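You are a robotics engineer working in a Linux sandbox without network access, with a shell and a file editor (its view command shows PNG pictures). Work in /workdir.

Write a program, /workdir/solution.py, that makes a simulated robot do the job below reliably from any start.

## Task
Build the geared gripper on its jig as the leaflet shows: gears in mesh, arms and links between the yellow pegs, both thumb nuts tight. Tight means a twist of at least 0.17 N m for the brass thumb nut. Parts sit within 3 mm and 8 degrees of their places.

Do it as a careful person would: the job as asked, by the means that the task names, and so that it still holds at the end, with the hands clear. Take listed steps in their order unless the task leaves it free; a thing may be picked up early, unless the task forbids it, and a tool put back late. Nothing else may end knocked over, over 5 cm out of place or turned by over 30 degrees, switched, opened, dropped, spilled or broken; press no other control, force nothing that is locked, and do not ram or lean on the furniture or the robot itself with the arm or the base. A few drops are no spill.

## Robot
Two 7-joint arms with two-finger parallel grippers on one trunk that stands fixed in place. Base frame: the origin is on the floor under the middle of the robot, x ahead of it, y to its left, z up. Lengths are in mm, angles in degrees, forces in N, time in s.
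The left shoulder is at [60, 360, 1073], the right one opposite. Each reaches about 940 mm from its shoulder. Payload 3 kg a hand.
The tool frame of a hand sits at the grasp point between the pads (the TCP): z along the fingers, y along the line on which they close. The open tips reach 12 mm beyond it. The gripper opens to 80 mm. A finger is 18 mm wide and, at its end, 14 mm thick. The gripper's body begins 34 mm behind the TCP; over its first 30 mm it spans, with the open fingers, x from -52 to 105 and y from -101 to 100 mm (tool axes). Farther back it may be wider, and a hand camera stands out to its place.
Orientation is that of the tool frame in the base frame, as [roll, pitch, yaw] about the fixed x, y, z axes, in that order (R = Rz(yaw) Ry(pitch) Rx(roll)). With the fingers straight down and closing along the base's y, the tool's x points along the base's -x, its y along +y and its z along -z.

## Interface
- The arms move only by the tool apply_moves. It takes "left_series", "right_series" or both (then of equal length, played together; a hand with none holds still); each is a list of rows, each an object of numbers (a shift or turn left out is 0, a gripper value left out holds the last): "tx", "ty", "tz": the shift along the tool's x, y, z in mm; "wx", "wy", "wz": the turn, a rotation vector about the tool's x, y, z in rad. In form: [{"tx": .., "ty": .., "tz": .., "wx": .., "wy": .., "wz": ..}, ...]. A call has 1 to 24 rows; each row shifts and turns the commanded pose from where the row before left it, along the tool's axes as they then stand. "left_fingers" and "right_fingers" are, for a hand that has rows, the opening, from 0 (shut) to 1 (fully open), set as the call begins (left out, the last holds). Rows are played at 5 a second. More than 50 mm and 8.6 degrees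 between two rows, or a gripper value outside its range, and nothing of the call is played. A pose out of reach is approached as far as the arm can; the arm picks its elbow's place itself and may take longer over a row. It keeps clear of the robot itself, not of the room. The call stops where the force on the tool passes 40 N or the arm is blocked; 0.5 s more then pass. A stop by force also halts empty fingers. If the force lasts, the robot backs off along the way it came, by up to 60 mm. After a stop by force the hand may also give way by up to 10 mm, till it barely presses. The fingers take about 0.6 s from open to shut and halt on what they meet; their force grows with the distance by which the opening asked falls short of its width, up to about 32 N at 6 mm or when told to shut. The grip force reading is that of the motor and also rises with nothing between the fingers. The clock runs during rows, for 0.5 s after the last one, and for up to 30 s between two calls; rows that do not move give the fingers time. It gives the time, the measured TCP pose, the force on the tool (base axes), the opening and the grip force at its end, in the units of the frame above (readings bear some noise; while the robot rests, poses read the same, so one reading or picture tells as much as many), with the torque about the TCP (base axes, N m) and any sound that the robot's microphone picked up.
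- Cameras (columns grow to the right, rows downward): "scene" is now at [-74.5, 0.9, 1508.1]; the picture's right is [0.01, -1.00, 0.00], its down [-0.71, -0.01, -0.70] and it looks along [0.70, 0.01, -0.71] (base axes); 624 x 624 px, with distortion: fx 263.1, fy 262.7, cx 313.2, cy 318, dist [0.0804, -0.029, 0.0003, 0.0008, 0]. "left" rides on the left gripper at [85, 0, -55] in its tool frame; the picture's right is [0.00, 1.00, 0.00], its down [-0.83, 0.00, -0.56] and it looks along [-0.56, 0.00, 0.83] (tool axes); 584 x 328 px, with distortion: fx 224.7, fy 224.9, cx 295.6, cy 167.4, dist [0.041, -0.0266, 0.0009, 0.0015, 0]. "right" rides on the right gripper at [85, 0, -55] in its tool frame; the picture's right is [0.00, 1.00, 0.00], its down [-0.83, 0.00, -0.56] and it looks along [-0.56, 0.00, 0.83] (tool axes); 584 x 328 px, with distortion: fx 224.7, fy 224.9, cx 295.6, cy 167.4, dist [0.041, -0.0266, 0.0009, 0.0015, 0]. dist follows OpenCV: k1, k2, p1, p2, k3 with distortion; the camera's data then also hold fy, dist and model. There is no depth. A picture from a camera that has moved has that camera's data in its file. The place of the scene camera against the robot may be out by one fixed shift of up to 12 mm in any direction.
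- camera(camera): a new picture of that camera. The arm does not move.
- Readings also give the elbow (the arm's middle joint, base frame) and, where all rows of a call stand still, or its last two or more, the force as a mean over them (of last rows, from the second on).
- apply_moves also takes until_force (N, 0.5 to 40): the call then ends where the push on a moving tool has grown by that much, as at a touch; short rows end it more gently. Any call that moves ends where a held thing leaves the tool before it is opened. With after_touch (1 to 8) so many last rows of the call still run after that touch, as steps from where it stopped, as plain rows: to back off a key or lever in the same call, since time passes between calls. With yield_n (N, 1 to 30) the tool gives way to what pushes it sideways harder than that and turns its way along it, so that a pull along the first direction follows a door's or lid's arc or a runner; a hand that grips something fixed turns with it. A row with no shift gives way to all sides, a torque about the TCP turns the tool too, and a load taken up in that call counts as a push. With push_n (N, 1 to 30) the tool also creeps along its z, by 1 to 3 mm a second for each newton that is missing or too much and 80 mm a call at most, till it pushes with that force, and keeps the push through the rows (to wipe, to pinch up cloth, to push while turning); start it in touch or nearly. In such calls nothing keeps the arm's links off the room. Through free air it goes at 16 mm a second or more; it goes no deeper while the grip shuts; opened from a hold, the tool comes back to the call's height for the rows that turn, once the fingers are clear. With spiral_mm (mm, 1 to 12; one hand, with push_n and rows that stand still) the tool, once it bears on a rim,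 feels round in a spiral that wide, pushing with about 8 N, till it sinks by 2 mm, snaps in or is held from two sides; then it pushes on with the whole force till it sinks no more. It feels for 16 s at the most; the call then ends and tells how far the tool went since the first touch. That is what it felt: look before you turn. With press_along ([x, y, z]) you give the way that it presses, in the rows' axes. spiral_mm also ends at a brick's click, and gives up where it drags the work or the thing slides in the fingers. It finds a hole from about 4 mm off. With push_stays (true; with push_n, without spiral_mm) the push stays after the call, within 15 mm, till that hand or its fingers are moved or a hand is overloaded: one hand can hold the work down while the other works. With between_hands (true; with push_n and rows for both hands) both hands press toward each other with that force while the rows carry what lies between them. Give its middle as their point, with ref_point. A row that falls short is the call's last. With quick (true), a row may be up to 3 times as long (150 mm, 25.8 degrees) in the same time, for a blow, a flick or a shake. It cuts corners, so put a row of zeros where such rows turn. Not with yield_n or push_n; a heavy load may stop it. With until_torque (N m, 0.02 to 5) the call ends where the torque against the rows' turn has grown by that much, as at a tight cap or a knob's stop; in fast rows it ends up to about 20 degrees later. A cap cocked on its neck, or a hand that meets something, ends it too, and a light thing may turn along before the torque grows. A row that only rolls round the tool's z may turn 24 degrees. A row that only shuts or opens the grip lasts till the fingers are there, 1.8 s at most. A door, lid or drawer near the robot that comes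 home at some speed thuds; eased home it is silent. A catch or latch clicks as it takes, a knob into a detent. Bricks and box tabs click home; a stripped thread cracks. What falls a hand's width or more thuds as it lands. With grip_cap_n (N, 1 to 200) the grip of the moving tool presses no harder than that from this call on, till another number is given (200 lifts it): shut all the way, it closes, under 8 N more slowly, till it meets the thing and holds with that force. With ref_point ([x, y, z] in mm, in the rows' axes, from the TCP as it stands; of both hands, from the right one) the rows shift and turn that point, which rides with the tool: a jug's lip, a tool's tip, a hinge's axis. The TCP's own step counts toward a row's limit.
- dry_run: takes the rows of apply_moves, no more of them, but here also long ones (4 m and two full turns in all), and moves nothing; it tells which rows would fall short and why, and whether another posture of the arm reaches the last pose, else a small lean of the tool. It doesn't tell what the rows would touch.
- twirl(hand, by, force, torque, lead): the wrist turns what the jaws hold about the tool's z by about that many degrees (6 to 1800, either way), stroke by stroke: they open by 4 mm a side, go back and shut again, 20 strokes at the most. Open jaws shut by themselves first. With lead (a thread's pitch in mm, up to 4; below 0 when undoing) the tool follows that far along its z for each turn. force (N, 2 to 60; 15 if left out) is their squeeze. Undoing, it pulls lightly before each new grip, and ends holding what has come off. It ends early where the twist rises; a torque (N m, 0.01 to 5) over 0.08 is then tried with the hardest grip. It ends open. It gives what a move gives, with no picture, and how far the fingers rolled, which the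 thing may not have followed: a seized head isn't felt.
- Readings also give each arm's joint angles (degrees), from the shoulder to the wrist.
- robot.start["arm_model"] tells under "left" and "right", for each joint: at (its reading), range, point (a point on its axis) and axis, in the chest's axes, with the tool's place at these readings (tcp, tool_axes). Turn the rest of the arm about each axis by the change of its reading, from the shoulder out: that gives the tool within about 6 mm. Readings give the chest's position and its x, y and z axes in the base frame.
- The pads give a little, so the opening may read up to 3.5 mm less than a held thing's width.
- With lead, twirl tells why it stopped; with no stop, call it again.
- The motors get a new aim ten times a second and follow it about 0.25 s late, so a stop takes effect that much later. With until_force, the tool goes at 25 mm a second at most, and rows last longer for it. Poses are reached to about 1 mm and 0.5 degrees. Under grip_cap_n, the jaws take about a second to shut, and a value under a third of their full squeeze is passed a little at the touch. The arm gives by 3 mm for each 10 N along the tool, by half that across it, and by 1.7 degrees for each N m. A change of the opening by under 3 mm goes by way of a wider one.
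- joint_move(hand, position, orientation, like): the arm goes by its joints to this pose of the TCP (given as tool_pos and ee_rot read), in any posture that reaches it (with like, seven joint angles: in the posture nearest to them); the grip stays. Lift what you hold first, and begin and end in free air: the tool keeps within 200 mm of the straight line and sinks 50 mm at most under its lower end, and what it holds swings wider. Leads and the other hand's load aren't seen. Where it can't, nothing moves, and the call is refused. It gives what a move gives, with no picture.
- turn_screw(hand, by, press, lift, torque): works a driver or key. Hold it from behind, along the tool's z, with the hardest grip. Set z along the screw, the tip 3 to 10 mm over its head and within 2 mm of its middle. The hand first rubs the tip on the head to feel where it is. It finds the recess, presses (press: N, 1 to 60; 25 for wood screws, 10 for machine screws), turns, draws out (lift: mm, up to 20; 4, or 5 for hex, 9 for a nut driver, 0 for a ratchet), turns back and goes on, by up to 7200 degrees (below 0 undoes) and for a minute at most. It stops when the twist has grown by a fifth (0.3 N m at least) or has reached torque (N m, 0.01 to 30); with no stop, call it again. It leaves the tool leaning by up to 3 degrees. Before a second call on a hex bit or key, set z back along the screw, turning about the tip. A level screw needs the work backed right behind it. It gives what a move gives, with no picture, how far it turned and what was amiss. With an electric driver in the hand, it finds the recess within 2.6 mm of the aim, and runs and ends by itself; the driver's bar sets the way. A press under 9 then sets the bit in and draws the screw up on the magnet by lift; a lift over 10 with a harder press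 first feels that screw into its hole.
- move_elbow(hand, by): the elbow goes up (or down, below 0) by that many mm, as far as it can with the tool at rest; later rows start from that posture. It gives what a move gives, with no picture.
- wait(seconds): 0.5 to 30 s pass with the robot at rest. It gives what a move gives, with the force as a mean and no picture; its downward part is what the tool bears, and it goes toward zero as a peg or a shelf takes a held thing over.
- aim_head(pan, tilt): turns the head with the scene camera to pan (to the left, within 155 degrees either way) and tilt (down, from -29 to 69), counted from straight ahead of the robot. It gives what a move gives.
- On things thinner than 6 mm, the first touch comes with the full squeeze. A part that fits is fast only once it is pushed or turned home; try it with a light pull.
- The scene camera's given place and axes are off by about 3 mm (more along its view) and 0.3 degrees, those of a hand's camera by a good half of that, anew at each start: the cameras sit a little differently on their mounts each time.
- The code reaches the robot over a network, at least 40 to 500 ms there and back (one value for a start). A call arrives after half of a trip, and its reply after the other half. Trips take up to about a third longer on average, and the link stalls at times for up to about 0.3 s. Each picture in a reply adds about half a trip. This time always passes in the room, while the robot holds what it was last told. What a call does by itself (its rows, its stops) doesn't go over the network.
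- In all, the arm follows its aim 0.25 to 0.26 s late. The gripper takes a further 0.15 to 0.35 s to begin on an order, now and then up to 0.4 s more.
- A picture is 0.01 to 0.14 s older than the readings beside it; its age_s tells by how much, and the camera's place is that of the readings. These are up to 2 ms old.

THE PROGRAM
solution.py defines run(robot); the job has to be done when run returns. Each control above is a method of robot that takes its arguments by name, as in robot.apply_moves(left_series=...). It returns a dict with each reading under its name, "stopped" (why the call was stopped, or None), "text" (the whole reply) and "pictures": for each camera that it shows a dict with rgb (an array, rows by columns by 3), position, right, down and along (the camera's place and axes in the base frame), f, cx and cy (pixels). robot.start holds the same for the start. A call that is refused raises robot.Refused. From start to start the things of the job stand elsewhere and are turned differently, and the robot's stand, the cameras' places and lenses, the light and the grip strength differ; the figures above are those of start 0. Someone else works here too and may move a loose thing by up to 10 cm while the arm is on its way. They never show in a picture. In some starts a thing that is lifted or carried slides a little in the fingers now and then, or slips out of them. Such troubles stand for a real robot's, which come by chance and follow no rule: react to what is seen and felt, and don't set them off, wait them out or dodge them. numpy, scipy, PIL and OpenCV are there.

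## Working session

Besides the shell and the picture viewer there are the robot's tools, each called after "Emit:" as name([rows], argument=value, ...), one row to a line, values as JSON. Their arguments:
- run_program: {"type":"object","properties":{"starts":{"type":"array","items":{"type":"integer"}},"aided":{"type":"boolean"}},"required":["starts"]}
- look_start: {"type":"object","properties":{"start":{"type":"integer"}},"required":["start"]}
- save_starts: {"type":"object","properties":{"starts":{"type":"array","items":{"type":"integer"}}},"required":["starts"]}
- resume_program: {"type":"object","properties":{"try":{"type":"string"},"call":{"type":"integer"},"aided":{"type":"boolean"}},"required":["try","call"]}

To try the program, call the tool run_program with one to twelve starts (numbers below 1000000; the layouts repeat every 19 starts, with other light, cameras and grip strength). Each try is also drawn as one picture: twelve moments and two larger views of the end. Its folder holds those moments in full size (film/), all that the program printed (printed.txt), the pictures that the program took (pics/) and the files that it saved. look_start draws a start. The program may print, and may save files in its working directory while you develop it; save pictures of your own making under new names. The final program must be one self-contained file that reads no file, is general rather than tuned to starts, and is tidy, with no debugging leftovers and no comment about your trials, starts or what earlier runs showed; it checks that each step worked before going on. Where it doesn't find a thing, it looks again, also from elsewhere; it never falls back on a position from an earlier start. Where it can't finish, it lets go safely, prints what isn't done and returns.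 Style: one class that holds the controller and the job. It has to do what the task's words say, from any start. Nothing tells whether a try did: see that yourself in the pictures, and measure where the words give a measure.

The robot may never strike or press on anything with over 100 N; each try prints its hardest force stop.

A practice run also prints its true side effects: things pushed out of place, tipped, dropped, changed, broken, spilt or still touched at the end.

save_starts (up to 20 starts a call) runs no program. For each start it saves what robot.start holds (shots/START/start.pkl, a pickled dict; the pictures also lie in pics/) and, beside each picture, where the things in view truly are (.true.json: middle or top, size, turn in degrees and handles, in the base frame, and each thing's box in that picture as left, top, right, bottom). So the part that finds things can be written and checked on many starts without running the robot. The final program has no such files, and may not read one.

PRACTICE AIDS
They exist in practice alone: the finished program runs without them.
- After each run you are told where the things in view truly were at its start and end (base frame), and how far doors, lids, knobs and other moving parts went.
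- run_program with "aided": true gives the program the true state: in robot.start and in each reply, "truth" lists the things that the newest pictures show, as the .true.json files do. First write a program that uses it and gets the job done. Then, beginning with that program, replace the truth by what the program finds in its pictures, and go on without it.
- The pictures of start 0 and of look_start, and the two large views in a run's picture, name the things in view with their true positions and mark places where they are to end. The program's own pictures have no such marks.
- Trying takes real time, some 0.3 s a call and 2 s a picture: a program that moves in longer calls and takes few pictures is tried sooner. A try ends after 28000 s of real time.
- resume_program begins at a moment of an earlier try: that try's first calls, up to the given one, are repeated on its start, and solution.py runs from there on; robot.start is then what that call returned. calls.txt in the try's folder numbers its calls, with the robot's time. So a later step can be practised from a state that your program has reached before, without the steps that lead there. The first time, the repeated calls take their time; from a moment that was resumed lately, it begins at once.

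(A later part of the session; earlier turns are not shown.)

```bash
cd /workdir; ls; ls src dev; wc -l src/*; cat src/a_shapes.py
```

```text
dev
lay.py
pics
runs
shots
solution.py
src
src_017
src_022
src_024
start0
dev:
b1.py
ba1.py
ba1_11.npy
ba1_6.npy
ba2.py
ba3.py
ba4.py
ba5.py
base.py
brief.sh
cal.pkl
calR.npy
col.py
crop.py
d1.py
d2.py
d3.py
d4.py
det.pkl
e.py
e1.py
geo.py
j1.py
load.py
m1.py
main.py
mk.sh
p1.py
pl.py
pl2.py
rs.py
s1.py
sc.sh
sc1.py
sc2.py
sc3.py
sc4.py
show.py
st.py
sub.py
t1.py
t2.py
t3.py
t4.py
v1.py
v2.py
v3.py
v4.py
v5.py
v6.py
z_debug.py

src:
a_shapes.py
b_vision.py
c_space.py
d_job.py
  218 src/a_shapes.py
  387 src/b_vision.py
  316 src/c_space.py
  758 src/d_job.py
 1679 total
"""Builds the geared gripper on its jig.

Lengths are in mm and angles in degrees; a pose is a 4x4 matrix.  A hand's pose has its
origin at the TCP, x away from the hand camera, y along the closing line and z up the fingers.
"""
from contextlib import suppress
from functools import lru_cache
from itertools import groupby, product
from types import SimpleNamespace as Record

import cv2
import numpy as np
from numpy.linalg import inv, norm
from scipy import ndimage
from scipy.spatial import KDTree
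from scipy.spatial.transform import Rotation

# ---------------------------------------------------------------- geometry


def frame(x=0.0, y=0.0, z=0.0, yaw=0.0, pitch=0.0, roll=0.0):
    pose = np.eye(4)
    pose[:3, :3] = Rotation.from_euler("xyz", [roll, pitch, yaw], degrees=True).as_matrix()
    pose[:3, 3] = x, y, z
    return pose


def moved(pose, points):
    return np.asarray(points, float) @ pose[:3, :3].T + pose[:3, 3]


def raised(pose, by):
    return frame(z=by) @ pose


def heading(pose):
    return np.degrees(np.arctan2(pose[1, 0], pose[0, 0]))


def lean(pose):
    return np.degrees(np.arccos(np.clip(pose[2, 2], -1, 1)))


def wrap(angle, period=360.0):
    return (angle + period / 2) % period - period / 2


def near(pose, other, distance, angle):
    turn = np.degrees(np.arccos(np.clip((np.sum(pose[:3, :3] * other[:3, :3]) - 1) / 2, -1, 1)))
    return norm(pose[:3, 3] - other[:3, 3]) < distance and turn < angle


def between(start, end, share):
    step = inv(start) @ end
    step[:3, :3] = Rotation.from_rotvec(share * Rotation.from_matrix(step[:3, :3]).as_rotvec()).as_matrix()
    step[:3, 3] *= share
    return start @ step


def polar(radius, angle):
    angle = np.radians(angle)
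    return np.stack([radius * np.cos(angle), radius * np.sin(angle)], -1)


def at_height(points, z):
    return np.concatenate([points, np.zeros(points.shape[:-1] + (1,)) + np.asarray(z)[..., None]], -1)


def solve(errors, values, spread, tolerance):
    """Robust least squares; spread tells how far from zero each value is likely to be."""
    for _ in range(2):
        rest = errors(values)
        slopes = np.stack([(errors(values + nudge) - rest) / 0.01 for nudge in 0.01 * np.eye(len(values))], 1)
        step, prior = np.zeros(len(values)), np.asarray(spread, float) ** -2
        for _ in range(6):
            weighted = slopes.T / (1 + ((rest + slopes @ step) / tolerance) ** 2)
            step = -np.linalg.solve(weighted @ slopes + np.diag(prior), weighted @ rest + prior * values)
        values = values + step
    return values


# ---------------------------------------------------------------- shapes: each is a list of prisms


def disc(x, y, radius, corners=24):
    return polar(radius, np.arange(corners) * 360 / corners) + (x, y)


def box(x0, x1, y0, y1):
    (x0, x1), (y0, y1) = sorted((x0, x1)), sorted((y0, y1))
    return np.array([(x0, y0), (x1, y0), (x1, y1), (x0, y1)], float)


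def hull(*outlines):
    return cv2.convexHull(np.vstack(outlines).astype(np.float32))[:, 0].astype(float)


def bar(start, end, radius):
    return hull(disc(*start, radius), disc(*end, radius))


def cog(flank, angles):
    """Outline of a gear; flank lists (radius, half width) of a tooth from root to tip."""
    tooth = np.array([(r, -w) for r, w in flank] + list(flank[::-1]))
    return np.vstack([moved(frame(yaw=a), at_height(tooth, 0))[:, :2] for a in angles])


def prism(colour, outline, low, high, holes=()):
    """A prism, with points and outward normals spread along its outline and its holes."""
    rings = [outline] + [disc(*hole)[::-1] for hole in holes]
    points, normals, inner = [], [], []
    for number, ring in enumerate(rings):
        for a, b in zip(ring, np.roll(ring, -1, 0)):
            count = max(1, round(norm(b - a) / 2))
            points += [a + (b - a) * (k + 0.5) / count for k in range(count)]
            normals += [np.array([b[1] - a[1], a[0] - b[0], 0]) / norm(b - a)] * count
            inner += [number > 0] * count
    levels = np.linspace(low, high, int(np.ceil((high - low) / 2)) + 1)
    return Record(colour=colour, outline=outline, low=low, high=high,
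                  slices=np.array([at_height(np.vstack(rings), z) for z in levels]),
                  ends=np.cumsum([0] + [len(ring) for ring in rings]),
                  points=np.array(points), normals=np.array(normals), inner=np.array(inner))


def joined(*solids):
    """Prisms as one shape, without the edge points where one runs into another."""
    for solid in solids:
        probes = solid.points + 0.5 * solid.normals[:, :2]
        covers = [other.outline.astype(np.float32) for other in solids
                  if other is not solid and other.low < solid.high <= other.high]
        keep = [all(cv2.pointPolygonTest(cover, tuple(probe), False) < 0 for cover in covers) for probe in probes]
        solid.points, solid.normals, solid.inner = solid.points[keep], solid.normals[keep], solid.inner[keep]
    return list(solids)


def pin(x, y, low, high, radius=2.6, colour="steel"):
    return prism(colour, disc(x, y, radius, 10), low, high)


ARM, ARM_ANGLE, JAW_SPAN, JAW_SLANT = 44.6, 37.5, (33.75, -11), 18.05
GEAR_PIN, LINK_PIN, PINION_PIN = (0, 20), (33.75, 9), (-33.3, -20)
STUDS = (20.8, 0), (-32.8, 14)
PEGS = (67.8, 23.6), (56.6, 38.1), (34.0, 34.7), (22.6, 49.1)
JIG_HEIGHT, COVER_SEAT, THICKNESS = 17.8, 8.3, 8.0


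def both_sides(places):
    return [(x, side * y) for x, y in places for side in (1, -1)]


def jaw_shape(side):
    return joined(prism("green", bar((0, 0), (33.75, -11 * side), 7.6), 0, 8, [(0, 0, 3.2), (33.75, -11 * side, 3.2)]),
                  prism("green", bar((44, -15 * side), (70, -25.1 * side), 6.3), 0, 8),
                  prism("green", box(61.1, 82.9, -21.2 * side, -28.2 * side), 0, 22),
                  prism("pink", box(61.1, 82.9, -28.2 * side, -34.2 * side), 0, 22))


SHAPES = {
    "jig": [prism("grey", box(-55, 125, -65, 65), -JIG_HEIGHT, -0.1),
            prism("red", hull(*[disc(-42, y, 8) for y in (26, -26)], *[disc(34, y, 12) for y in (22, -22)]), 0, 0),
            pin(*PINION_PIN, 0, 14)]
    + [pin(x, y, 0, 18.3) for x, y in both_sides([GEAR_PIN, LINK_PIN])]
    + [pin(x, y, 0, 25.5, 3.0) for x, y in STUDS]
    + [pin(x, y, 0, 4.5, 1.6, "yellow") for x, y in both_sides(PEGS)]
    + [pin(x, y, 0, 8, 4.0, "grey") for x, y in both_sides([(110, 22)])],
    "gear arm": joined(
        prism("green", np.vstack([cog([(15.5, 2.67), (19.5, 2.37), (22.9, 1.45)], 7.5 + 30 * np.arange(1, 11)),
                                  polar(15.7, [-34, -20, 0])]), 0, 8, [(0, 0, 3.05)]),
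        prism("green", bar((12, 0), (ARM, 0), 6.6), 0, 8), pin(ARM, 0, 8, 20)),
    "link": [prism("white", bar((0, 0), (ARM, 0), 6.7), 0, 8, [(0, 0, 3.0)]), pin(ARM, 0, 8, 20)],
    "pinion": [prism("black", cog([(8.8, 2.3), (13.0, 2.3), (16.2, 1.2)], 22.5 + 45 * np.arange(8)), 0, 8),
               prism("black", disc(0, 0, 6.0, 8), 8, 26)],
    "left jaw": jaw_shape(1),
    "right jaw": jaw_shape(-1),
    "cover": [prism("pink", box(-44.8, 43.1, -29.6, 29.6), 0, 8,
                    [(x, y, 3.4) for x, y in both_sides([GEAR_PIN, LINK_PIN]) + list(STUDS)]
                    + [(*PINION_PIN, 6.85)])],
    "nut": [prism("brass", disc(0, 0, 12.5), 4.5, 15, [(0, 0, 3.0)]), pin(0, 0, 0, 4.5, 6.0, "collar")],
}
PARTS = [kind for kind in SHAPES if kind != "jig"]
SYMMETRY = {"pinion": 45, "nut": 15}
# Poses that look much like the true one from afar.
LOOKALIKES = {"link": [frame(ARM, yaw=180)], "cover": [frame(-1.7, yaw=180)], "pinion": [frame(yaw=15), frame(yaw=30)]}
# A finger in three steps from its tip: thickness, lower and upper end.
FINGER = (14, -12, 10), (20, 10, 19), (26, 19, 34)


def fingers(opening):
    return [prism("finger", box(-9, 9, side * opening / 2, side * (opening / 2 + thickness)), low, high)
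            for side in (1, -1) for thickness, low, high in FINGER]


def thing(kind, pose):
    return Record(kind=kind, shape=SHAPES[kind], pose=pose, fresh=False)


def carried(things, pose):
    """The things, moved as one body that brings the first of them to the pose."""
    return [thing(item.kind, pose @ inv(things[0].pose) @ item.pose) for item in things]


def rim(item):
    return moved(item.pose, np.vstack([at_height(solid.points, solid.low) for solid in item.shape]))


def bottom(item):
    return min(moved(item.pose, solid.slices)[..., 2].min() for solid in item.shape)


def middle(item):
    outline = np.vstack([solid.outline for solid in item.shape])
    return moved(item.pose, [*(outline.min(0) + outline.max(0)) / 2, THICKNESS / 2])


def footprint(kind):
    return sum(cv2.contourArea(solid.outline.astype(np.float32)) for solid in SHAPES[kind])
```

```bash
cd /workdir; cat src/b_vision.py
```

```text
# ---------------------------------------------------------------- vision

# Logarithms of red over green and of blue over green.
HUES = {"table": (-0.67, 0.22), "blue": (-0.75, 0.75), "neutral": (0.0, 0.03), "green": (-0.24, -0.62),
        "brass": (0.25, -1.0), "pink": (0.49, 0.13), "red": (0.92, 0.22)}
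# Logarithm of the brightness over that of the table.
SHADES = {"black": (-9, 0.25), "dark": (-9, -0.45), "grey": (-0.35, 0.6), "white": (0.5, 9)}
# What falls off across the upper edge of a thing of this colour; across the whole outline of a black one.
CONTRASTS = {"green": lambda r, g, b: g, "white": lambda r, g, b: g, "brass": lambda r, g, b: r,
             "pink": lambda r, g, b: 0.6 * r + 0.4 * b, "red": lambda r, g, b: r - g,
             "black": lambda *rgb: -np.ptp(rgb, axis=0)}
FLAT = 30, 30, 0, 30, 0, 0
# The share of its edges that must be found for a thing to count as seen.
SURE = {"jig": 0.5, "gear arm": 0.65, "link": 0.7, "pinion": 0.42, "left jaw": 0.6, "right jaw": 0.6,
        "cover": 0.65, "nut": 0.6}


def camera_pose(picture):
    pose = frame(*picture["position"])
    pose[:3, :3] = Rotation.from_matrix(np.transpose([picture[axis] for axis in ("right", "down", "along")])).as_matrix()
    return pose


def make_view(picture, pose, occluders=()):
    """A picture, taken by a camera at pose, with a mask for each colour."""
    rgb = picture["rgb"].astype(np.float32)
    log = np.log(cv2.GaussianBlur(rgb, (0, 0), 0.8) + 1)
    hue = np.argmin([np.hypot(log[..., 0] - log[..., 1] - red, log[..., 2] - log[..., 1] - blue)
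                     for red, blue in HUES.values()], axis=0)
    masks = {name: hue == number for number, name in enumerate(HUES)}
    shade = log[..., 1] - np.median(log[..., 1][masks["table"]] if masks["table"].any() else log[..., 1])
    masks.update({name: masks["neutral"] & (low < shade) & (shade < high) for name, (low, high) in SHADES.items()})
    masks["blackish"] = grown(masks["black"], 2)
    masks["lit table"] = masks["table"] & (np.abs(shade) < 0.55)
    return Record(rgb=rgb, pose=pose, occluders=list(occluders), masks=masks, dist=picture["dist"],
                  focal=np.array([picture["f"], picture["fy"]]), centre=np.array([picture["cx"], picture["cy"]]))


def project(view, points):
    local = (points - view.pose[:3, 3]) @ view.pose[:3, :3]
    depth = np.maximum(local[..., 2:], norm(local[..., :2], axis=-1, keepdims=True) / 20 + 1e-6)
    x, y = np.moveaxis(local[..., :2] / depth, -1, 0)
    k1, k2, p1, p2, _ = view.dist
    square = np.minimum(x * x + y * y, 3.0)
    radial = 1 + k1 * square + k2 * square ** 2
    lens = [x * radial + 2 * p1 * x * y + p2 * (square + 2 * x * x),
            y * radial + 2 * p2 * x * y + p1 * (square + 2 * y * y)]
    return np.stack(lens, -1) * view.focal + view.centre


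def sample(image, pixels, outside=0.0, method=cv2.INTER_LINEAR):
    where = np.asarray(pixels, np.float32).reshape(len(pixels), -1, 2)
    values = cv2.remap(image.astype(np.float32, copy=False), where, None, method, borderValue=outside)
    return values.reshape(pixels.shape[:-1])


def paint(things, to_pixels, size, value):
    """Draws things slice by slice from below; value(thing, prism, height) gives each slice's shade."""
    slices = []
    for item in things:
        for solid in item.shape:
            points = moved(item.pose, solid.slices)
            pixels = np.round(8 * to_pixels(points)).astype(np.int32)
            slices += [(height, item, solid, rings) for height, rings in zip(points[..., 2].max(1), pixels)]
    image = np.zeros(size, np.float32)
    for height, item, solid, rings in sorted(slices, key=lambda entry: entry[0]):
        polygons = [rings[start:end] for start, end in zip(solid.ends, solid.ends[1:])]
        cv2.fillPoly(image, polygons, float(value(item, solid, height)), shift=3)
    return image


def outline_mask(view, things):
    return paint(things, lambda points: project(view, points), view.rgb.shape[:2], lambda *_: 1) > 0


def trace(view, things, others, span):
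    """Finds the edges of things within span pixels of where they are expected.

    Gives the edge points, their places and normals in the picture, and how many should have shown.
    """
    colours = list(CONTRASTS)
    own = {id(item) for item in things}

    def label(item, solid, _):
        return (colours + ["steel", solid.colour]).index(solid.colour) + 1 + 10 * (id(item) in own)

    labels = paint(things + list(others) + view.occluders, lambda p: project(view, p), view.rgb.shape[:2], label)
    steps = np.arange(-span - 2, span + 2.1, 0.5)
    found, expected = [(np.zeros((0, 3)), np.zeros((0, 2)), np.zeros((0, 2)))], 0
    for item, solid in [(item, solid) for item in things for solid in item.shape if solid.colour in colours]:
        eye = moved(inv(item.pose), view.pose[:3, 3])
        near, far = (solid.high, solid.low) if eye[2] > solid.low else (solid.low, solid.high)
        side_shows = np.sum((eye[:2] - solid.points) * solid.normals[:, :2], 1) > 0
        whole = solid.colour == "black" or lean(item.pose) > 50
        local = at_height(solid.points, np.where(side_shows & whole, far, near))
        points = moved(item.pose, local)
        pixels = project(view, points)
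        along = project(view, moved(item.pose, local + 0.2 * np.cross((0, 0, 1), solid.normals))) - pixels
        along /= norm(along, axis=1, keepdims=True) + 1e-9
        out = along[:, ::-1] * (1, -1)
        out *= np.sign(np.sum(out * (project(view, moved(item.pose, local + 0.2 * solid.normals)) - pixels), 1))[:, None]
        number = colours.index(solid.colour) + 1
        inside = sample(labels, pixels - 1.5 * out, -1, cv2.INTER_NEAREST)
        beyond = sample(labels, pixels + 2.0 * out, -1, cv2.INTER_NEAREST)
        if whole:
            open_edge = (beyond % 10 < len(colours) + 1) & (beyond % 10 != number)
        else:
            open_edge = (solid.inner | side_shows | (beyond % 10 != number)) & (beyond % 10 != len(colours) + 1)
        shows = (inside == number + 10) & (beyond >= 0) & open_edge
        expected += shows.sum()
        lines = pixels[:, None] + steps[:, None] * out[:, None]
        contrast = CONTRASTS[solid.colour](*cv2.split(view.rgb))
        profile = np.mean([sample(contrast, lines + k * along[:, None]) for k in (-0.7, 0, 0.7)], 0)
        fall = -2 * ndimage.gaussian_filter1d(profile, 1.4, axis=1, order=1)
        mask = view.masks[{"white": "neutral", "black": "blackish"}.get(solid.colour, solid.colour)]
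        coloured = sample(mask, lines - 2.0 * out[:, None]) > 0.3
        peak = (fall >= np.roll(fall, 1, 1)) & (fall >= np.roll(fall, -1, 1)) & (np.abs(steps) <= span)
        strength = fall * (peak & coloured) / (1 + (steps / span) ** 2)
        best, rows = np.clip(strength.argmax(1), 1, len(steps) - 2), np.arange(len(pixels))
        before, top, after = (fall[rows, best + k] for k in (-1, 0, 1))
        offset = steps[best] + 0.25 * (before - after) / np.minimum(before - 2 * top + after, -1e-6)
        good = shows & (strength[rows, best] > 2.0)
        found.append((points[good], (pixels + offset[:, None] * out)[good], out[good]))
    return (*map(np.vstack, zip(*found)), expected)


def edge_errors(view, edges, change=np.eye(4)):
    points, pixels, normals, _ = edges
    return np.sum((project(view, moved(change, points)) - pixels) * normals, 1)


def fit(views, things, others=(), freedom=FLAT, pivot=None, spans=(5, 3, 2)):
    """Moves things as one body onto their edges in the views.

    freedom tells how far they may be off about the pivot: x, y, z, yaw, pitch, roll.
    Gives the first thing's pose and the share of the expected edges that were found there.
    """
    pivot = things[0].pose if pivot is None else pivot
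    free = np.flatnonzero(freedom)

    def change(values):
        return pivot @ frame(*np.eye(6)[:, free] @ values) @ inv(pivot)

    values = np.zeros(len(free))
    for span in spans:
        current = change(values)
        edges = [trace(view, carried(things, current @ things[0].pose), others, span) for view in views]

        def errors(trial):
            step = change(trial) @ inv(current)
            return np.concatenate([edge_errors(view, found, step) for view, found in zip(views, edges)])

        values = solve(errors, values, np.array(freedom)[free], span / 5)
    expected = sum(found[3] for found in edges)
    return change(values) @ things[0].pose, np.sum(np.abs(errors(values)) < 0.8) / max(expected, 25)


def search(view, things, height, centre, radius, period=360, count=3, cell=3.0):
    """Likely poses, with scores, of the body that things make up, lying level with its middle near the centre."""
    anchor = frame(*moved(inv(things[0].pose), middle(things[0]))[:2])
    colours = list({solid.colour for item in things for solid in item.shape} & set(view.masks))
    eye, centre, reach = view.pose[:3, 3], np.array(centre[:2]), int(radius / cell)
    half = int((norm(np.ptp(rim(things[0])[:, :2], axis=0)) / 2 + 40) / cell)
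    axis = cell * np.arange(-half - reach, half + reach + 1)
    ground = np.stack(np.meshgrid(centre[0] + axis, centre[1] + axis), -1)
    pixels, hidden = project(view, at_height(ground, height)), outline_mask(view, view.occluders)
    seen = [sample(np.where(hidden, 0.3, view.masks[colour]), pixels, 0.3) for colour in colours]

    def to_cells(points):
        on_ground = eye[:2] + (points[..., :2] - eye[:2]) * (height - eye[2]) / (points[..., 2:] - eye[2])
        return 2 * ((on_ground - centre) / cell + half) + 0.5

    turns, scores = np.arange(0, period, 5.0), []
    for turn in turns:
        plan = paint(carried(things, frame(*centre, height, turn) @ inv(anchor)), to_cells, (4 * half + 2,) * 2,
                     lambda _, solid, __: (colours + [solid.colour]).index(solid.colour) + 1)
        score = 0
        for number, image in enumerate(seen, 1):
            face = plan == number
            border = grown(face, 5) & ~face & (plan <= len(colours))
            weights = 4 * (face - border * face.sum() / max(border.sum(), 1)) / np.sum(plan > 0)
            weights = cv2.resize(weights.astype(np.float32), None, fx=0.5, fy=0.5, interpolation=cv2.INTER_AREA)
            score = score + cv2.matchTemplate(image, weights, cv2.TM_CCORR)
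        scores.append(score)
    scores, poses = np.array(scores), []
    for _ in range(min(count, len(turns))):
        turn, row, column = np.unravel_index(scores.argmax(), scores.shape)
        poses.append((frame(*ground[row + half, column + half], height, turns[turn]) @ inv(anchor), scores.max()))
        scores[np.abs(wrap(turns - turns[turn], period)) < period / 10] = -1
    return poses


def ground_point(view, pixel, height):
    ray = cv2.undistortPoints(np.array([[(pixel - view.centre) / view.focal]]), np.eye(3), np.array(view.dist))
    ray = view.pose[:3, :3] @ [*ray.ravel(), 1]
    return view.pose[:3, 3] + ray * (height - view.pose[2, 3]) / min(ray[2], -0.01)


def grown(mask, pixels):
    return cv2.dilate(mask.astype(np.uint8), np.ones((2 * pixels + 1,) * 2, np.uint8)) > 0


def patches(mask):
    """The connected patches of a mask, largest first, each with its middle pixel."""
    mask = cv2.morphologyEx(mask.astype(np.uint8), cv2.MORPH_OPEN, np.ones((3, 3), np.uint8))
    _, labels, stats, middles = cv2.connectedComponentsWithStats(mask)
    return [(labels == number, middles[number]) for number in np.argsort(-stats[1:, 4])[:12] + 1
            if stats[number, 4] >= 40]


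def in_sight(view, item, others=()):
    """The share of a thing that the view shows, and how much of that has the thing's colour."""
    plain = Record(**{**vars(view), "centre": view.centre + 150})
    whole = paint([item], lambda points: project(plain, points), np.add(view.rgb.shape[:2], 300), lambda *_: 1)
    shown = paint([item, *others, *view.occluders], lambda points: project(view, points), view.rgb.shape[:2],
                  lambda owner, *_: owner is item) > 0
    colours = {solid.colour for solid in item.shape} & set(view.masks)
    coloured = np.any([view.masks[name] for name in colours | ({"grey"} if "white" in colours else set())], 0)
    return np.array([shown.sum() / max(whole.sum(), 1), coloured[shown].sum() / max(shown.sum(), 1)])


def misfit(view, item, region):
    """How much of the colour spread in a region of the picture the faces of a thing leave unexplained."""
    def face(_, solid, height):
        top = height > moved(item.pose, at_height(solid.outline, solid.high))[:, 2].max() - 0.01
        return 1 + 2 * [other.colour for other in item.shape].index(solid.colour) + top

    faces = paint([item], lambda points: project(view, points), region.shape, face)[region]
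    colours = view.rgb[region]
    spread = sum(colours[faces == number].var(0).sum() * np.mean(faces == number) for number in np.unique(faces))
    return spread / colours.var(0).sum()


def on_table(view, patch, explained):
    patch, explained, table = (np.pad(mask, 8) for mask in (patch, explained, view.masks["table"]))
    around = grown(patch, 8) & ~grown(patch, 4) & ~explained
    return table[around].sum() > 0.5 * around.sum()


def recognise(view, patch, centre, kinds, height, others):
    """The part that best explains a patch of colour, or None."""
    tries, first = [], np.clip(5 * view.focal[0] // norm(centre - view.pose[:3, 3]), 7, 12)
    for kind in kinds:
        for pose, score in search(view, [thing(kind, frame())], height, centre, 33, SYMMETRY.get(kind, 360)):
            for other in [frame(), *LOOKALIKES.get(kind, [])] if score > 0.4 else []:
                found, quality = fit([view], [thing(kind, pose @ other)], others, spans=(first, 7, 4, 2, 2))
                if quality > SURE[kind]:
                    tries.append((quality, thing(kind, found)))
    tries = [item for quality, item in tries if quality > max(entry[0] for entry in tries) - 0.2]
    explained = outline_mask(view, others + view.occluders)
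    region = grown(patch | outline_mask(view, tries), 2) & ~explained
    best = min(tries, key=lambda item: misfit(view, item, region), default=None)
    if best and np.all(in_sight(view, best, others) > (0.75, 0.45)):
        outline = outline_mask(view, [best])
        return best if on_table(view, outline, explained) and patch.sum() < 2.5 * outline.sum() else None
    return None


def detect(view, kinds, height, others):
    """The parts of these kinds that lie level on the table, besides the things that are known."""
    found = []
    for colour in dict.fromkeys(SHAPES[kind][0].colour for kind in kinds):
        explained = grown(outline_mask(view, others + found + view.occluders), 2)
        for patch, pixel in patches(view.masks[colour] & ~explained):
            centre = ground_point(view, pixel, height + THICKNESS / 2)
            distance = norm(centre - view.pose[:3, 3])
            area = patch.sum() * (distance / view.focal[0]) ** 2
            if distance < 420 and area < 20000 and on_table(view, patch, explained):
                alike = [kind for kind in kinds if SHAPES[kind][0].colour == colour and area > 0.4 * footprint(kind)]
                item = recognise(view, patch, centre, alike, height, others + found)
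                found += [item] if item else []
    return found


def stray_masks(view, kind, others, ground):
    """Where a view leaves room for this part, and where it shows the part's colour on nothing that is known."""
    colours = {solid.colour for solid in SHAPES[kind]} & set(CONTRASTS)
    coloured = np.any([view.masks[{"black": "dark"}.get(colour, colour)] for colour in colours], 0)
    colours |= {"pink": {"red"}, "white": {"steel"}, "brass": {"yellow"}}.get(SHAPES[kind][0].colour, set())
    known = paint(others, lambda points: project(view, points), coloured.shape, lambda _, solid, __: solid.colour in colours)
    hidden, before_ground = outline_mask(view, view.occluders), np.zeros(coloured.shape, bool)
    pixels = project(view, ground).astype(int)[:, ::-1]
    before_ground[tuple(pixels[np.all((pixels >= 0) & (pixels < coloured.shape), 1)].T)] = True
    return coloured | hidden, coloured & grown(before_ground, 5) & ~grown(known > 0, 2) & ~grown(hidden, 4)


def surface(kind):
    """Points on the coloured faces of a part, counted from its middle."""
    points = []
    for solid in [solid for solid in SHAPES[kind] if solid.colour in CONTRASTS]:
        grid = product(*[np.arange(low, high, 3) for low, high in zip(solid.outline.min(0), solid.outline.max(0))])
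        inside = [point for point in grid if cv2.pointPolygonTest(solid.outline.astype(np.float32), point, False) > 0]
        points += [at_height(np.vstack([inside, solid.points]), z) for z in (solid.low, solid.high)]
    return np.vstack(points) - middle(thing(kind, frame()))


def evolve(views, masks, kind, lump, roll):
    """Poses of a part's middle, rolled about so far either way, that fit the masks round a lump; best first."""
    random, gaps, wanted = np.random.default_rng(0), [], []
    points = random.permutation(surface(kind))[:200]
    for view, (allowed, fresh) in zip(views, masks):
        pixels = random.permutation(np.argwhere(fresh)[:, ::-1]).astype(np.float32)
        wanted.append(pixels[KDTree(project(view, lump)).query(pixels)[0] < 8][:50])
        gaps.append(ndimage.distance_transform_edt(~allowed).clip(0, 8))

    def mismatch(values):
        turns = Rotation.from_euler("xyz", values[:, :2:-1], degrees=True).as_matrix()
        total = np.maximum(np.hypot(values[:, 4], np.abs(values[:, 5]) - roll) - 55, 0)
        for view, gap, pixels in zip(views, gaps, wanted):
            drawn = project(view, points @ turns.transpose(0, 2, 1) + values[:, None, :3]).astype(np.float32)
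            squares = (np.sum(drawn ** 2, 2, keepdims=True) - 2 * drawn @ pixels.T).min(1) + np.sum(pixels ** 2, 1)
            total += sample(gap, drawn, 1).mean(1) + np.sqrt(squares.clip(0, 144)).sum(1) / max(len(pixels), 1)
        return total

    best = np.array([[*lump.mean(0), 10 * number, 0, roll * (-1) ** number] for number in range(36)])
    for spread in np.geomspace(1.5, 0.1, 20):
        steps = random.normal(size=(len(best), 16, 6)) * (5, 5, 4, 15, 15, 15) * (np.arange(16) > 0)[:, None]
        values = best[:, None] + spread * steps
        costs = mismatch(values.reshape(-1, 6)).reshape(len(best), -1)
        best = values[np.arange(len(best)), costs.argmin(1)]
    return [frame(*values) for values in best[np.argsort(costs.min(1))]]


def find_stray(views, kind, others, space, inside, ground):
    """A part that may lie askew, at the inside points of a grid and seen against the ground points; or None."""
    masks, home = [stray_masks(view, kind, others, ground) for view in views], frame(*-middle(thing(kind, frame())))
    votes = [sample(0.6 * allowed + 0.4 * fresh, project(view, space)) for view, (allowed, fresh) in zip(views, masks)]
    labels = ndimage.label(np.mean(votes, 0) * inside > 0.83)[0]
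    sizes = np.bincount(labels.ravel())[1:]
    best, most = None, 0.85 * SURE[kind]
    for label, roll in product([label + 1 for label in np.argsort(-sizes)[:3] if sizes[label] > 10], (0, 90)):
        guesses = []
        for guess in evolve(views, masks, kind, space[labels == label], roll):
            if not any(near(guess, other, 1.5, 4) for other in guesses):
                guesses += [guess @ home @ other @ inv(home) for other in [frame(), *LOOKALIKES.get(kind, [])]]
        for guess in guesses[:16]:
            pose, quality = fit(views, [thing(kind, guess @ home)], others, (5, 5, 5, 10, 10, 10), guess, (5, 3, 2, 2))
            quality *= 0.9 if lean(pose) > 50 else 1
            if quality > most and np.mean([fresh[outline_mask(view, [thing(kind, pose)])].sum()
                                           for view, (_, fresh) in zip(views, masks)]) > 0.2 * footprint(kind):
                best, most = thing(kind, pose), quality
        if most > 0.8:
            break
    return best


def spot_jig(view):
    """The jig, found by its red plate, whose size in the picture also tells its height; or None."""
    plate = cv2.contourArea(SHAPES["jig"][1].outline.astype(np.float32))
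    for patch, _ in patches(view.masks["red"])[:4]:
        rim = cv2.convexHull(cv2.findNonZero(patch.astype(np.uint8)))[:, 0].astype(float)
        below = np.array([ground_point(view, pixel, view.pose[2, 3] - 100)[:2] for pixel in rim], np.float32)
        height = view.pose[2, 3] - 100 * np.sqrt(plate / max(cv2.contourArea(below), 1))
        if not 80 < view.pose[2, 3] - height < 500:
            continue
        centre = ground_point(view, rim.mean(0), height)
        for guess, score in search(view, [thing("jig", frame())], height, centre, 60, count=1):
            pose, quality = fit([view], [thing("jig", guess)], (), (30, 30, 30, 30, 0, 0), spans=(6, 4, 2))
            if score > 0.35 and quality > 0.7:
                return thing("jig", pose)
    return None


def adjust_camera(views, guesses, jig):
    """The correction of the camera's pose that makes views of the jig agree.

    Sets the views right, and also gives the jig's pose and the share of its edges that fit.
    """
    reported, values = [view.pose for view in views], np.zeros(9)

    def jig_pose(trial):
        return jig @ frame(*trial[6:8], 0, trial[8])

    def errors(trial):
        for view, pose in zip(views, reported):
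            view.pose = pose @ frame(*trial[:6])
        return np.concatenate([edge_errors(view, found, jig_pose(trial) @ inv(guess))
                               for view, found, guess in zip(views, edges, guesses)])

    for tolerance in (5, 0.4, 0.4):
        edges = [trace(view, [thing("jig", guess)], (), 2) for view, guess in zip(views, guesses)]
        values = solve(errors, values, (10, 10, 10, 1, 1, 1, 30, 30, 30), tolerance)
        quality = np.sum(np.abs(errors(values)) < 0.8) / sum(found[3] for found in edges)
        guesses = [jig_pose(values)] * len(views)
    return frame(*values[:6]), jig_pose(values), quality
```

```bash
cd /workdir; cat src/c_space.py
```

```text
# ---------------------------------------------------------------- room for the hands

SIDES = {"left": 1, "right": -1}
# The widest opening; how far the fingertips, and the part of the pads that grips, are beyond the TCP.
OPEN, TIP, PAD = 80.0, 12.0, 8.0
TOOL = np.diag([-1.0, 1, -1, 1])
CAMERA = frame(-85, 0, 55, yaw=90, roll=145.79)
# Boxes round the gripper's body, its camera and the wrist: x, y and z ranges in the hand's frame.
BODY = [(-20, 20, -101, 101, 34, 50), (-31, 31, -101, 101, 50, 105), (20, 52, -18, 18, 42, 80),
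        (-110, -20, -22, 22, 48, 80), (-45, 45, -45, 45, 105, 170)]
# From roomy to tight: the gap between an open finger and the part, the margin round the hand, the cost.
ROOM = (6.0, 4.0, 0), (4.0, 2.5, 1), (3.0, 1.2, 3), (2.0, 0.5, 7)
# Where a hand looks over its side of the table: ahead of the jig, aside of it, above the table, turned outward.
LOOKOUTS = (-90, 110, 170, 0), (20, 130, 170, 0), (20, 270, 170, 0), (-90, 270, 170, 0), (-40, 470, 280, -30)
CELL, UNSEEN, WALL, LEAFLET_LEAN = 4, 200.0, 1000.0, 0.3


def shoulder(hand):
    return np.array([60.0, 360.0 * SIDES[hand], 1073.0])


def bearing(hand, pose):
    x, y, _ = pose[:3, 3] - shoulder(hand)
    return np.degrees(np.arctan2(y, x))


def swing(hand, pose):
    """How far the last joint is from the middle of its range."""
    return wrap(heading(pose) - bearing(hand, pose) + 45 * SIDES[hand])


def in_reach(hand, pose):
    to_shoulder = shoulder(hand) - moved(pose, (0, 0, 207))
    along = to_shoulder @ pose[:3, 2]
    return np.hypot(along, norm(to_shoulder - along * pose[:3, 2]) - 88) < 712 and abs(swing(hand, pose)) < 152


def drawn_in(hand, pose):
    """The pose, drawn toward the shoulder until it is well within reach."""
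    offset = pose[:2, 3] - shoulder(hand)[:2]
    return frame(*offset * min(0, 780 / norm(offset) - 1)) @ pose


def way(hand, start, end, pace, turn=8.0):
    """Poses from start to end, at most pace and turn apart, turning the way that the wrist can."""
    ends = np.array([[*pose[:3, 3], swing(hand, pose) + bearing(hand, pose) - 45 * SIDES[hand],
                      *Rotation.from_matrix(pose[:3, :3]).as_euler("xyz", degrees=True)[1::-1]]
                     for pose in (start, end)])
    *shift, yaw, pitch, roll = np.abs(ends[1] - ends[0])
    steps = int(np.ceil(max(norm(shift) / pace, np.hypot(yaw + roll, pitch) / turn, 1)))
    return [frame(*values) for values in np.linspace(*ends, steps + 1)]


def row(start, end):
    step = TOOL @ inv(start) @ end @ TOOL
    values = *step[:3, 3], *Rotation.from_matrix(step[:3, :3]).as_rotvec()
    return dict(zip(("tx", "ty", "tz", "wx", "wy", "wz"), map(float, values)))


def skin(limits, margin, below, spacing):
    """Points on the bottom and the sides of a box that is grown by the margins."""
    x0, x1, y0, y1, z0, z1 = limits
    ranges = (x0 - margin, x1 + margin), (y0 - margin, y1 + margin), (z0 - below, z1)
    grid = np.stack(np.meshgrid(*[np.linspace(a, b, int((b - a) / spacing) + 2) for a, b in ranges], indexing="ij"), -1)
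    return np.vstack([face.reshape(-1, 3) for face in (grid[0], grid[-1], grid[:, 0], grid[:, -1], grid[:, :, 0])])


@lru_cache(maxsize=256)
def hand_points(width, opening, margin):
    """The skin of a hand whose fingers sweep from the opening to the width."""
    points = [skin(limits, margin + 2, 3, 9) for limits in BODY]
    for outer, low, high in FINGER:
        side = skin((-9, 9, width / 2 + margin, opening / 2 + outer, low, high), margin, 0.7, 3 if low < 0 else 6)
        points += [side, side * (1, -1, 1)]
    return np.vstack(points).astype(np.float32)


def clearance(relief, points):
    """How far the lowest of the points is above the relief."""
    columns, rows = np.rint(points[:, :2] - relief.origin).astype(int).T
    heights = relief.heights[rows.clip(0, relief.heights.shape[0] - 1), columns.clip(0, relief.heights.shape[1] - 1)]
    return np.min(points[:, 2] - heights)


def stance(relief, hand, pose, grasp, most_lift=0.0, rooms=ROOM):
    """The cheapest way to open the hand at a pose, or up to most_lift above it; None if there is no room."""
    best = None
    for gap, margin, cost in rooms if in_reach(hand, pose) else ():
        if best is None or cost < best.cost:
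            opening = min(grasp.span + 2 * gap, OPEN)
            lift = max(0.0, -clearance(relief, moved(pose, hand_points(grasp.width, opening, margin))))
            if lift <= most_lift and (best is None or cost + lift < best.cost):
                best = Record(cost=cost + lift, pose=raised(pose, lift), lift=lift, opening=opening)
    return best


def make_chart(jig):
    """A map of how high things may stand above the table; it starts out unseen."""
    x, y, z = jig.pose[:3, 3]
    ground = np.stack(np.meshgrid(x + np.arange(-340, 340, CELL), y + np.arange(-640, 640, CELL)), -1)
    return Record(ground=ground, table=z - JIG_HEIGHT, jig=moved(jig.pose, (125, 0, 0)),
                  heights=np.full(ground.shape[:2], UNSEEN), covered=np.zeros(ground.shape[:2], bool))


def cells(chart, points):
    return (points[..., :2] - chart.ground[0, 0]) / CELL


def carve(chart, view, known):
    """Lowers the chart wherever the view looks through to the table, and notes what known things cover."""
    hidden = grown(outline_mask(view, view.occluders), 4)
    table = (~grown(~view.masks["lit table"], 1) & ~hidden).astype(np.uint8)
    _, labels, stats, _ = cv2.connectedComponentsWithStats(table)
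    if not table.any() or stats[1:, 4].max() < 8000:
        return
    table = labels == stats[1:, 4].argmax() + 1
    covered = grown(outline_mask(view, known), 6) & ~hidden
    beside = grown(paint(known, lambda points: cells(chart, points), chart.heights.shape, lambda *_: 1), 4)
    chart.covered |= beside & (sample(covered, project(view, at_height(chart.ground, chart.table))) > 0.5)
    for height in (0, 5, *range(10, int(UNSEEN), 10)):
        pixels = project(view, at_height(chart.ground, chart.table + height))
        clear = sample(table | (covered & (height >= 40)), pixels) > 0.9
        chart.heights[clear & (chart.heights > height)] = height


def make_relief(chart, things):
    """The chart at 1 mm, with the air before the table, the wall, the leaning leaflet and the known things."""
    heights, (x, y) = chart.heights.copy(), np.moveaxis(chart.ground, -1, 0)
    bare = heights == 0
    if bare.any():
        top = cv2.fillConvexPoly(np.zeros(bare.shape, np.uint8), cv2.convexHull(np.argwhere(bare)[:, ::-1].astype(np.int32)), 1)
        heights[(top > 0) & chart.covered] = 0
        fronts = np.where(bare, x, np.inf).min(1, keepdims=True)
        front = np.median(fronts[np.isfinite(fronts)])
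        heights[x < np.where(fronts < front + 50, fronts, front - 60)] = 0
    blocked = np.cumsum((heights > 20) & (x > chart.jig[0] - 20), 1) > 0
    feet = np.where(bare & ~blocked, x, chart.jig[0]).max(1)
    aside = y[:, 0] - chart.jig[1]
    foot = np.percentile(feet[np.abs(aside) < 180], 70)
    heights[(heights >= UNSEEN) & (x > chart.jig[0])] = WALL
    heights = cv2.dilate(heights, np.ones((3, 3)))
    for side in (side * aside for side in (1, -1)):
        edge = side[(feet > foot + 30) & (side > 150)].min(initial=250)
        behind = ((0 <= side) & (side < edge + CELL))[:, None] & (x >= foot - 2 * CELL)
        heights[behind] = np.maximum(x[behind] - foot + CELL, 0) / LEAFLET_LEAN
    heights = cv2.resize(heights + chart.table, None, fx=CELL, fy=CELL, interpolation=cv2.INTER_NEAREST)
    origin = chart.ground[0, 0] - (CELL - 1) / 2
    tops = paint(things, lambda points: points[..., :2] - origin, heights.shape, lambda _, __, height: height)
    return Record(origin=origin, heights=np.maximum(heights, tops))


def elbow_room(chart, relief, height):
    """A function that tells how far points are from anything higher than this, or zero if off the table."""
    low = relief.heights[::CELL, ::CELL] < chart.table + height
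    room = ndimage.distance_transform_edt(low) * CELL * ~grown((chart.heights > 0) & ~chart.covered, 3)
    return lambda points: sample(room, cells(chart, points), 0, cv2.INTER_NEAREST)


def grasp_at(pose, width, cost=0.0, shift=0.0, roll=0.0, spare=0.0):
    """A hand's pose in the frame of the part that it holds.

    The open hand may stand shifted or rolled against that, and shove or tip the part as it shuts.
    It may also stand higher by what there is to spare.
    """
    return Record(pose=pose, width=width, cost=cost, spare=spare, span=width + 2 * abs(shift) + abs(roll) / 4,
                  skew=frame(0, shift, -PAD, roll=roll) @ frame(z=PAD))


def hand_at(x, y, tips, yaw, pitch):
    return frame(x, y, tips + 6 * abs(np.sin(np.radians(pitch))), yaw, pitch) @ frame(z=TIP)


def grasps(x, y, yaws, width, cost=0.0, tips=2.5, pitches=(0, -10, 10, -20, 20)):
    """The grasps on one place of a part that are fit for mounting it; the first heading is the better one."""
    return [grasp_at(hand_at(x, y, tips, yaw, pitch), width, cost + 2 * number + abs(pitch) / 3)
            for number, yaw in enumerate(yaws) for pitch in pitches]


def jaw_grasps(side):
    slant = -JAW_SLANT * side
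    return sum([grasps(*polar(along, slant), (slant, slant + 180), 15.2, cost)
                for along, cost in ((17.75, 0), (9, 2), (27, 2))], [])


GRASPS = {
    "gear arm": grasps(33, 0, [0], 13.2) + grasps(42, 0, [0], 13.2, 2),
    "link": grasps(41, 0, [0], 13.4) + grasps(44, 0, [0], 13.4, 1),
    "pinion": grasps(0, 0, [22.5], 11.1, tips=13),
    "left jaw": jaw_grasps(1),
    "right jaw": jaw_grasps(-1),
    "cover": sum([grasps(x, 0, (0, 180), 59.2, cost) for x, cost in ((-10, 0), (5, 1), (-22, 2))], []),
    "nut": grasps(0, 0, [0], 25.0, tips=7.5, pitches=[0]),
}


def jaw_pinches(side):
    slant, on_block = -JAW_SLANT * side, ((0, 13.0, 0), (90, 21.8, 0), (90 - 22 * side, 25.0, 8))
    return [(*polar(along, slant), [slant], 15.2, 2.5, 4, 0) for along in (3, 18, 32)] \
        + [(50, -17.3 * side, [-21.2 * side], 12.6, 2.5, 4, 3)] \
        + [(72, -27.7 * side, [yaw], width, 10, 16, cost) for yaw, width, cost in on_block]


# Where a part can be pinched just to fetch it: place, headings, width, lowest and highest fingertips, cost.
BY_PIN = ARM, 0, range(0, 180, 15), 5.2, 10, 14, 6
PINCHES = {
    "gear arm": [(33, 0, [0], 13.2, 2.5, 4, 0), (42, 0, [0], 13.2, 2.5, 4, 0),
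                 (0, 0, [-37.5, -7.5, 22.5], 45.0, 2.5, 4, 0), BY_PIN],
    "link": [(along, 0, [0], 13.4, 2.5, 4, 0) for along in (3, 22, 41)] + [BY_PIN],
    "pinion": [(0, 0, [7.5, 22.5, 37.5], 11.5, 11, 20, 0)],
    "left jaw": jaw_pinches(1),
    "right jaw": jaw_pinches(-1),
    "cover": [(x, 0, [0], 59.2, 2.5, 4, 0) for x in (-36, -18, 0, 18, 34)],
    "nut": [(0, 0, [0], 25.0, 2.5, 11, 0)],
}


@lru_cache(maxsize=None)
def pinches(kind):
    """All the grasps that serve to fetch a part from a tight spot, cheapest first."""
    found = []
    for x, y, yaws, width, low, high, cost in PINCHES[kind]:
        shifts = np.array([0, -0.5, 0.5, -1, 1]) * ((OPEN - width) / 2 - 4)
        for yaw, pitch, roll, shift in product(yaws, range(-45, 46, 15), range(-15, 16, 5), shifts):
            slope = abs(np.sin(np.radians(roll)))
            lever = abs(polar(1, yaw) @ (middle(thing(kind, frame()))[:2] - (x, y)))
            price = cost + abs(pitch) / 4 + abs(roll) / 2 + abs(shift) * (0.25 + lever / 100)
            tips = low + (width / 2 + 6) * slope
            spare = high - tips - (width / 2 + abs(shift)) * slope
            for flip in (0, 180)[:1 if kind in SYMMETRY else 2] if spare >= 0 and roll * shift <= 0 else ():
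                found.append(grasp_at(hand_at(x, y, tips, yaw + flip, pitch), width, price, shift, roll, spare))
    return sorted(found, key=lambda grasp: grasp.cost)


@lru_cache(maxsize=None)
def rescues(kind):
    """The grasps on a part that leans, lies on something or is on its side; the fingers may reach below it."""
    found = []
    for x, y, yaws, width, low, high, cost in PINCHES[kind]:
        for yaw, flip, pitch in product(yaws, (0, 180), range(-90, 91, 15)):
            price = cost + abs(pitch) / 6
            if abs(pitch) > 45:
                pose = frame(x, y, high + 6, yaw + flip, pitch) @ frame(z=PAD - 3)
                found.append(grasp_at(pose, width, price, spare=5))
                continue
            for roll in range(-30, 31, 10) if width < 30 else (-8, 0, 8):
                tips = low - 1 - width / 2 * abs(np.sin(np.radians(roll))) if low < THICKNESS else low + 3
                found.append(grasp_at(hand_at(x, y, tips, yaw + flip, pitch), width, price + abs(roll) / 3,
                                      0, roll, min(high - low + 1, high - tips + 1)))
                for side, across, spare in (90, THICKNESS, 5), (-90, THICKNESS, 5), (180, width, 2):
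                    pose = frame(x, y, THICKNESS / 2, yaw + flip, 0, side) @ frame(pitch=pitch) @ frame(z=PAD)
                    if high < THICKNESS and width < 20:
                        found.append(grasp_at(pose, across, price + 22 + abs(roll) / 3, 0, roll, spare))
    return sorted(found, key=lambda grasp: grasp.cost)


# Where a fingertip can press on a part to draw it along: place, height, how far beside the place it
# may rest, and by how much it may come down short of that and feel its way there.
PRESSES = {"gear arm": (5, 0, 8, (0, 12), [0]), "link": (20, 0, 8, (0, 6), [0]), "pinion": (0, 0, 8, [15], [0]),
           "left jaw": (34, -11, 8, (0, 6), [0]), "right jaw": (34, 11, 8, (0, 6), [0]),
           "cover": (0, 0, 8, (0, 20), [0]), "nut": (0, 0, 15, [0], (0, 3, 6, 9))}


@lru_cache(maxsize=None)
def presses(kind):
    """Poses of the wide open hand that have one fingertip on the part, cheapest first."""
    x, y, top, asides, shorts = PRESSES[kind]
    found = []
    for yaw, pitch, roll, aside, short, side in product(range(0, SYMMETRY.get(kind, 360), 7), range(-30, 31, 15),
                                                        (0, 5)[:1 + (top > 10)], asides, shorts, (1, -1)):
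        tip = hand_at(x, y, top - 1, yaw, pitch) @ frame(-5 * np.sign(pitch), side * aside, -TIP)
        pose = tip @ frame(roll=-side * roll) @ frame(0, side * (OPEN + FINGER[0][0]) / 2, TIP)
        found.append(grasp_at(pose, OPEN, (abs(pitch) + roll + aside) / 4 + short))
        found[-1].skew = inv(pose) @ frame(*polar(side * short, yaw + 90)) @ pose
    return sorted(found, key=lambda grasp: grasp.cost)


def laying(kind, grasp):
    """The grasp, on a level part in its place, that lays a part held like this on the table as level as can be."""
    options = []
    for pitch, roll in product(range(-55, 56, 5), range(-20, 21, 5)):
        tilt = frame(pitch=pitch, roll=roll)
        part = thing(kind, tilt @ inv(grasp.pose))
        drop = max(0, bottom(part) + 0.3 - moved(tilt, hand_points(0, grasp.width + 12, 1.2))[:, 2].min())
        level = frame(*middle(part)[:2], bottom(part) - drop, heading(part.pose))
        level = level @ frame(*-middle(thing(kind, frame()))[:2])
        options.append(grasp_at(inv(level) @ tilt, grasp.width, lean(part.pose) + 1.5 * drop))
    return min(options, key=lambda option: option.cost)


def alike(kind, pose):
    """The poses in which a part is the same as in this one."""
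    return [pose @ frame(yaw=turn) for turn in range(0, 360, SYMMETRY.get(kind, 360))]


def best_stance(relief, hand, kind, pose, grasp, most_lift=0.0, like=None):
    """The cheapest stance for a grasp on a part at this pose, heading away from the shoulder or like another pose."""
    def price(option):
        if like is None:
            return option.cost + abs(wrap(heading(option.pose) - bearing(hand, option.pose))) / 100
        return option.cost + abs(wrap(heading(option.pose) - heading(like))) / 10

    options = [stance(relief, hand, twin @ grasp.pose @ grasp.skew, grasp, most_lift + grasp.spare)
               for twin in alike(kind, pose)]
    return min(filter(None, options), default=None, key=price)


def holds(relief, kind, pose, grasps, most_lift=0.0):
    """The cheapest ways to have a hand on a part at this pose, cheapest first."""
    found = []
    for grasp, hand in product(grasps, SIDES):
        if len(found) >= 8 and grasp.cost > min(hold.cost for hold in found) + 12:
            continue
        option = best_stance(relief, hand, kind, pose, grasp, most_lift)
        if option:
            found.append(Record(hand=hand, grasp=grasp, stance=option, cost=option.cost + grasp.cost))
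    return sorted(found, key=lambda hold: hold.cost)
```

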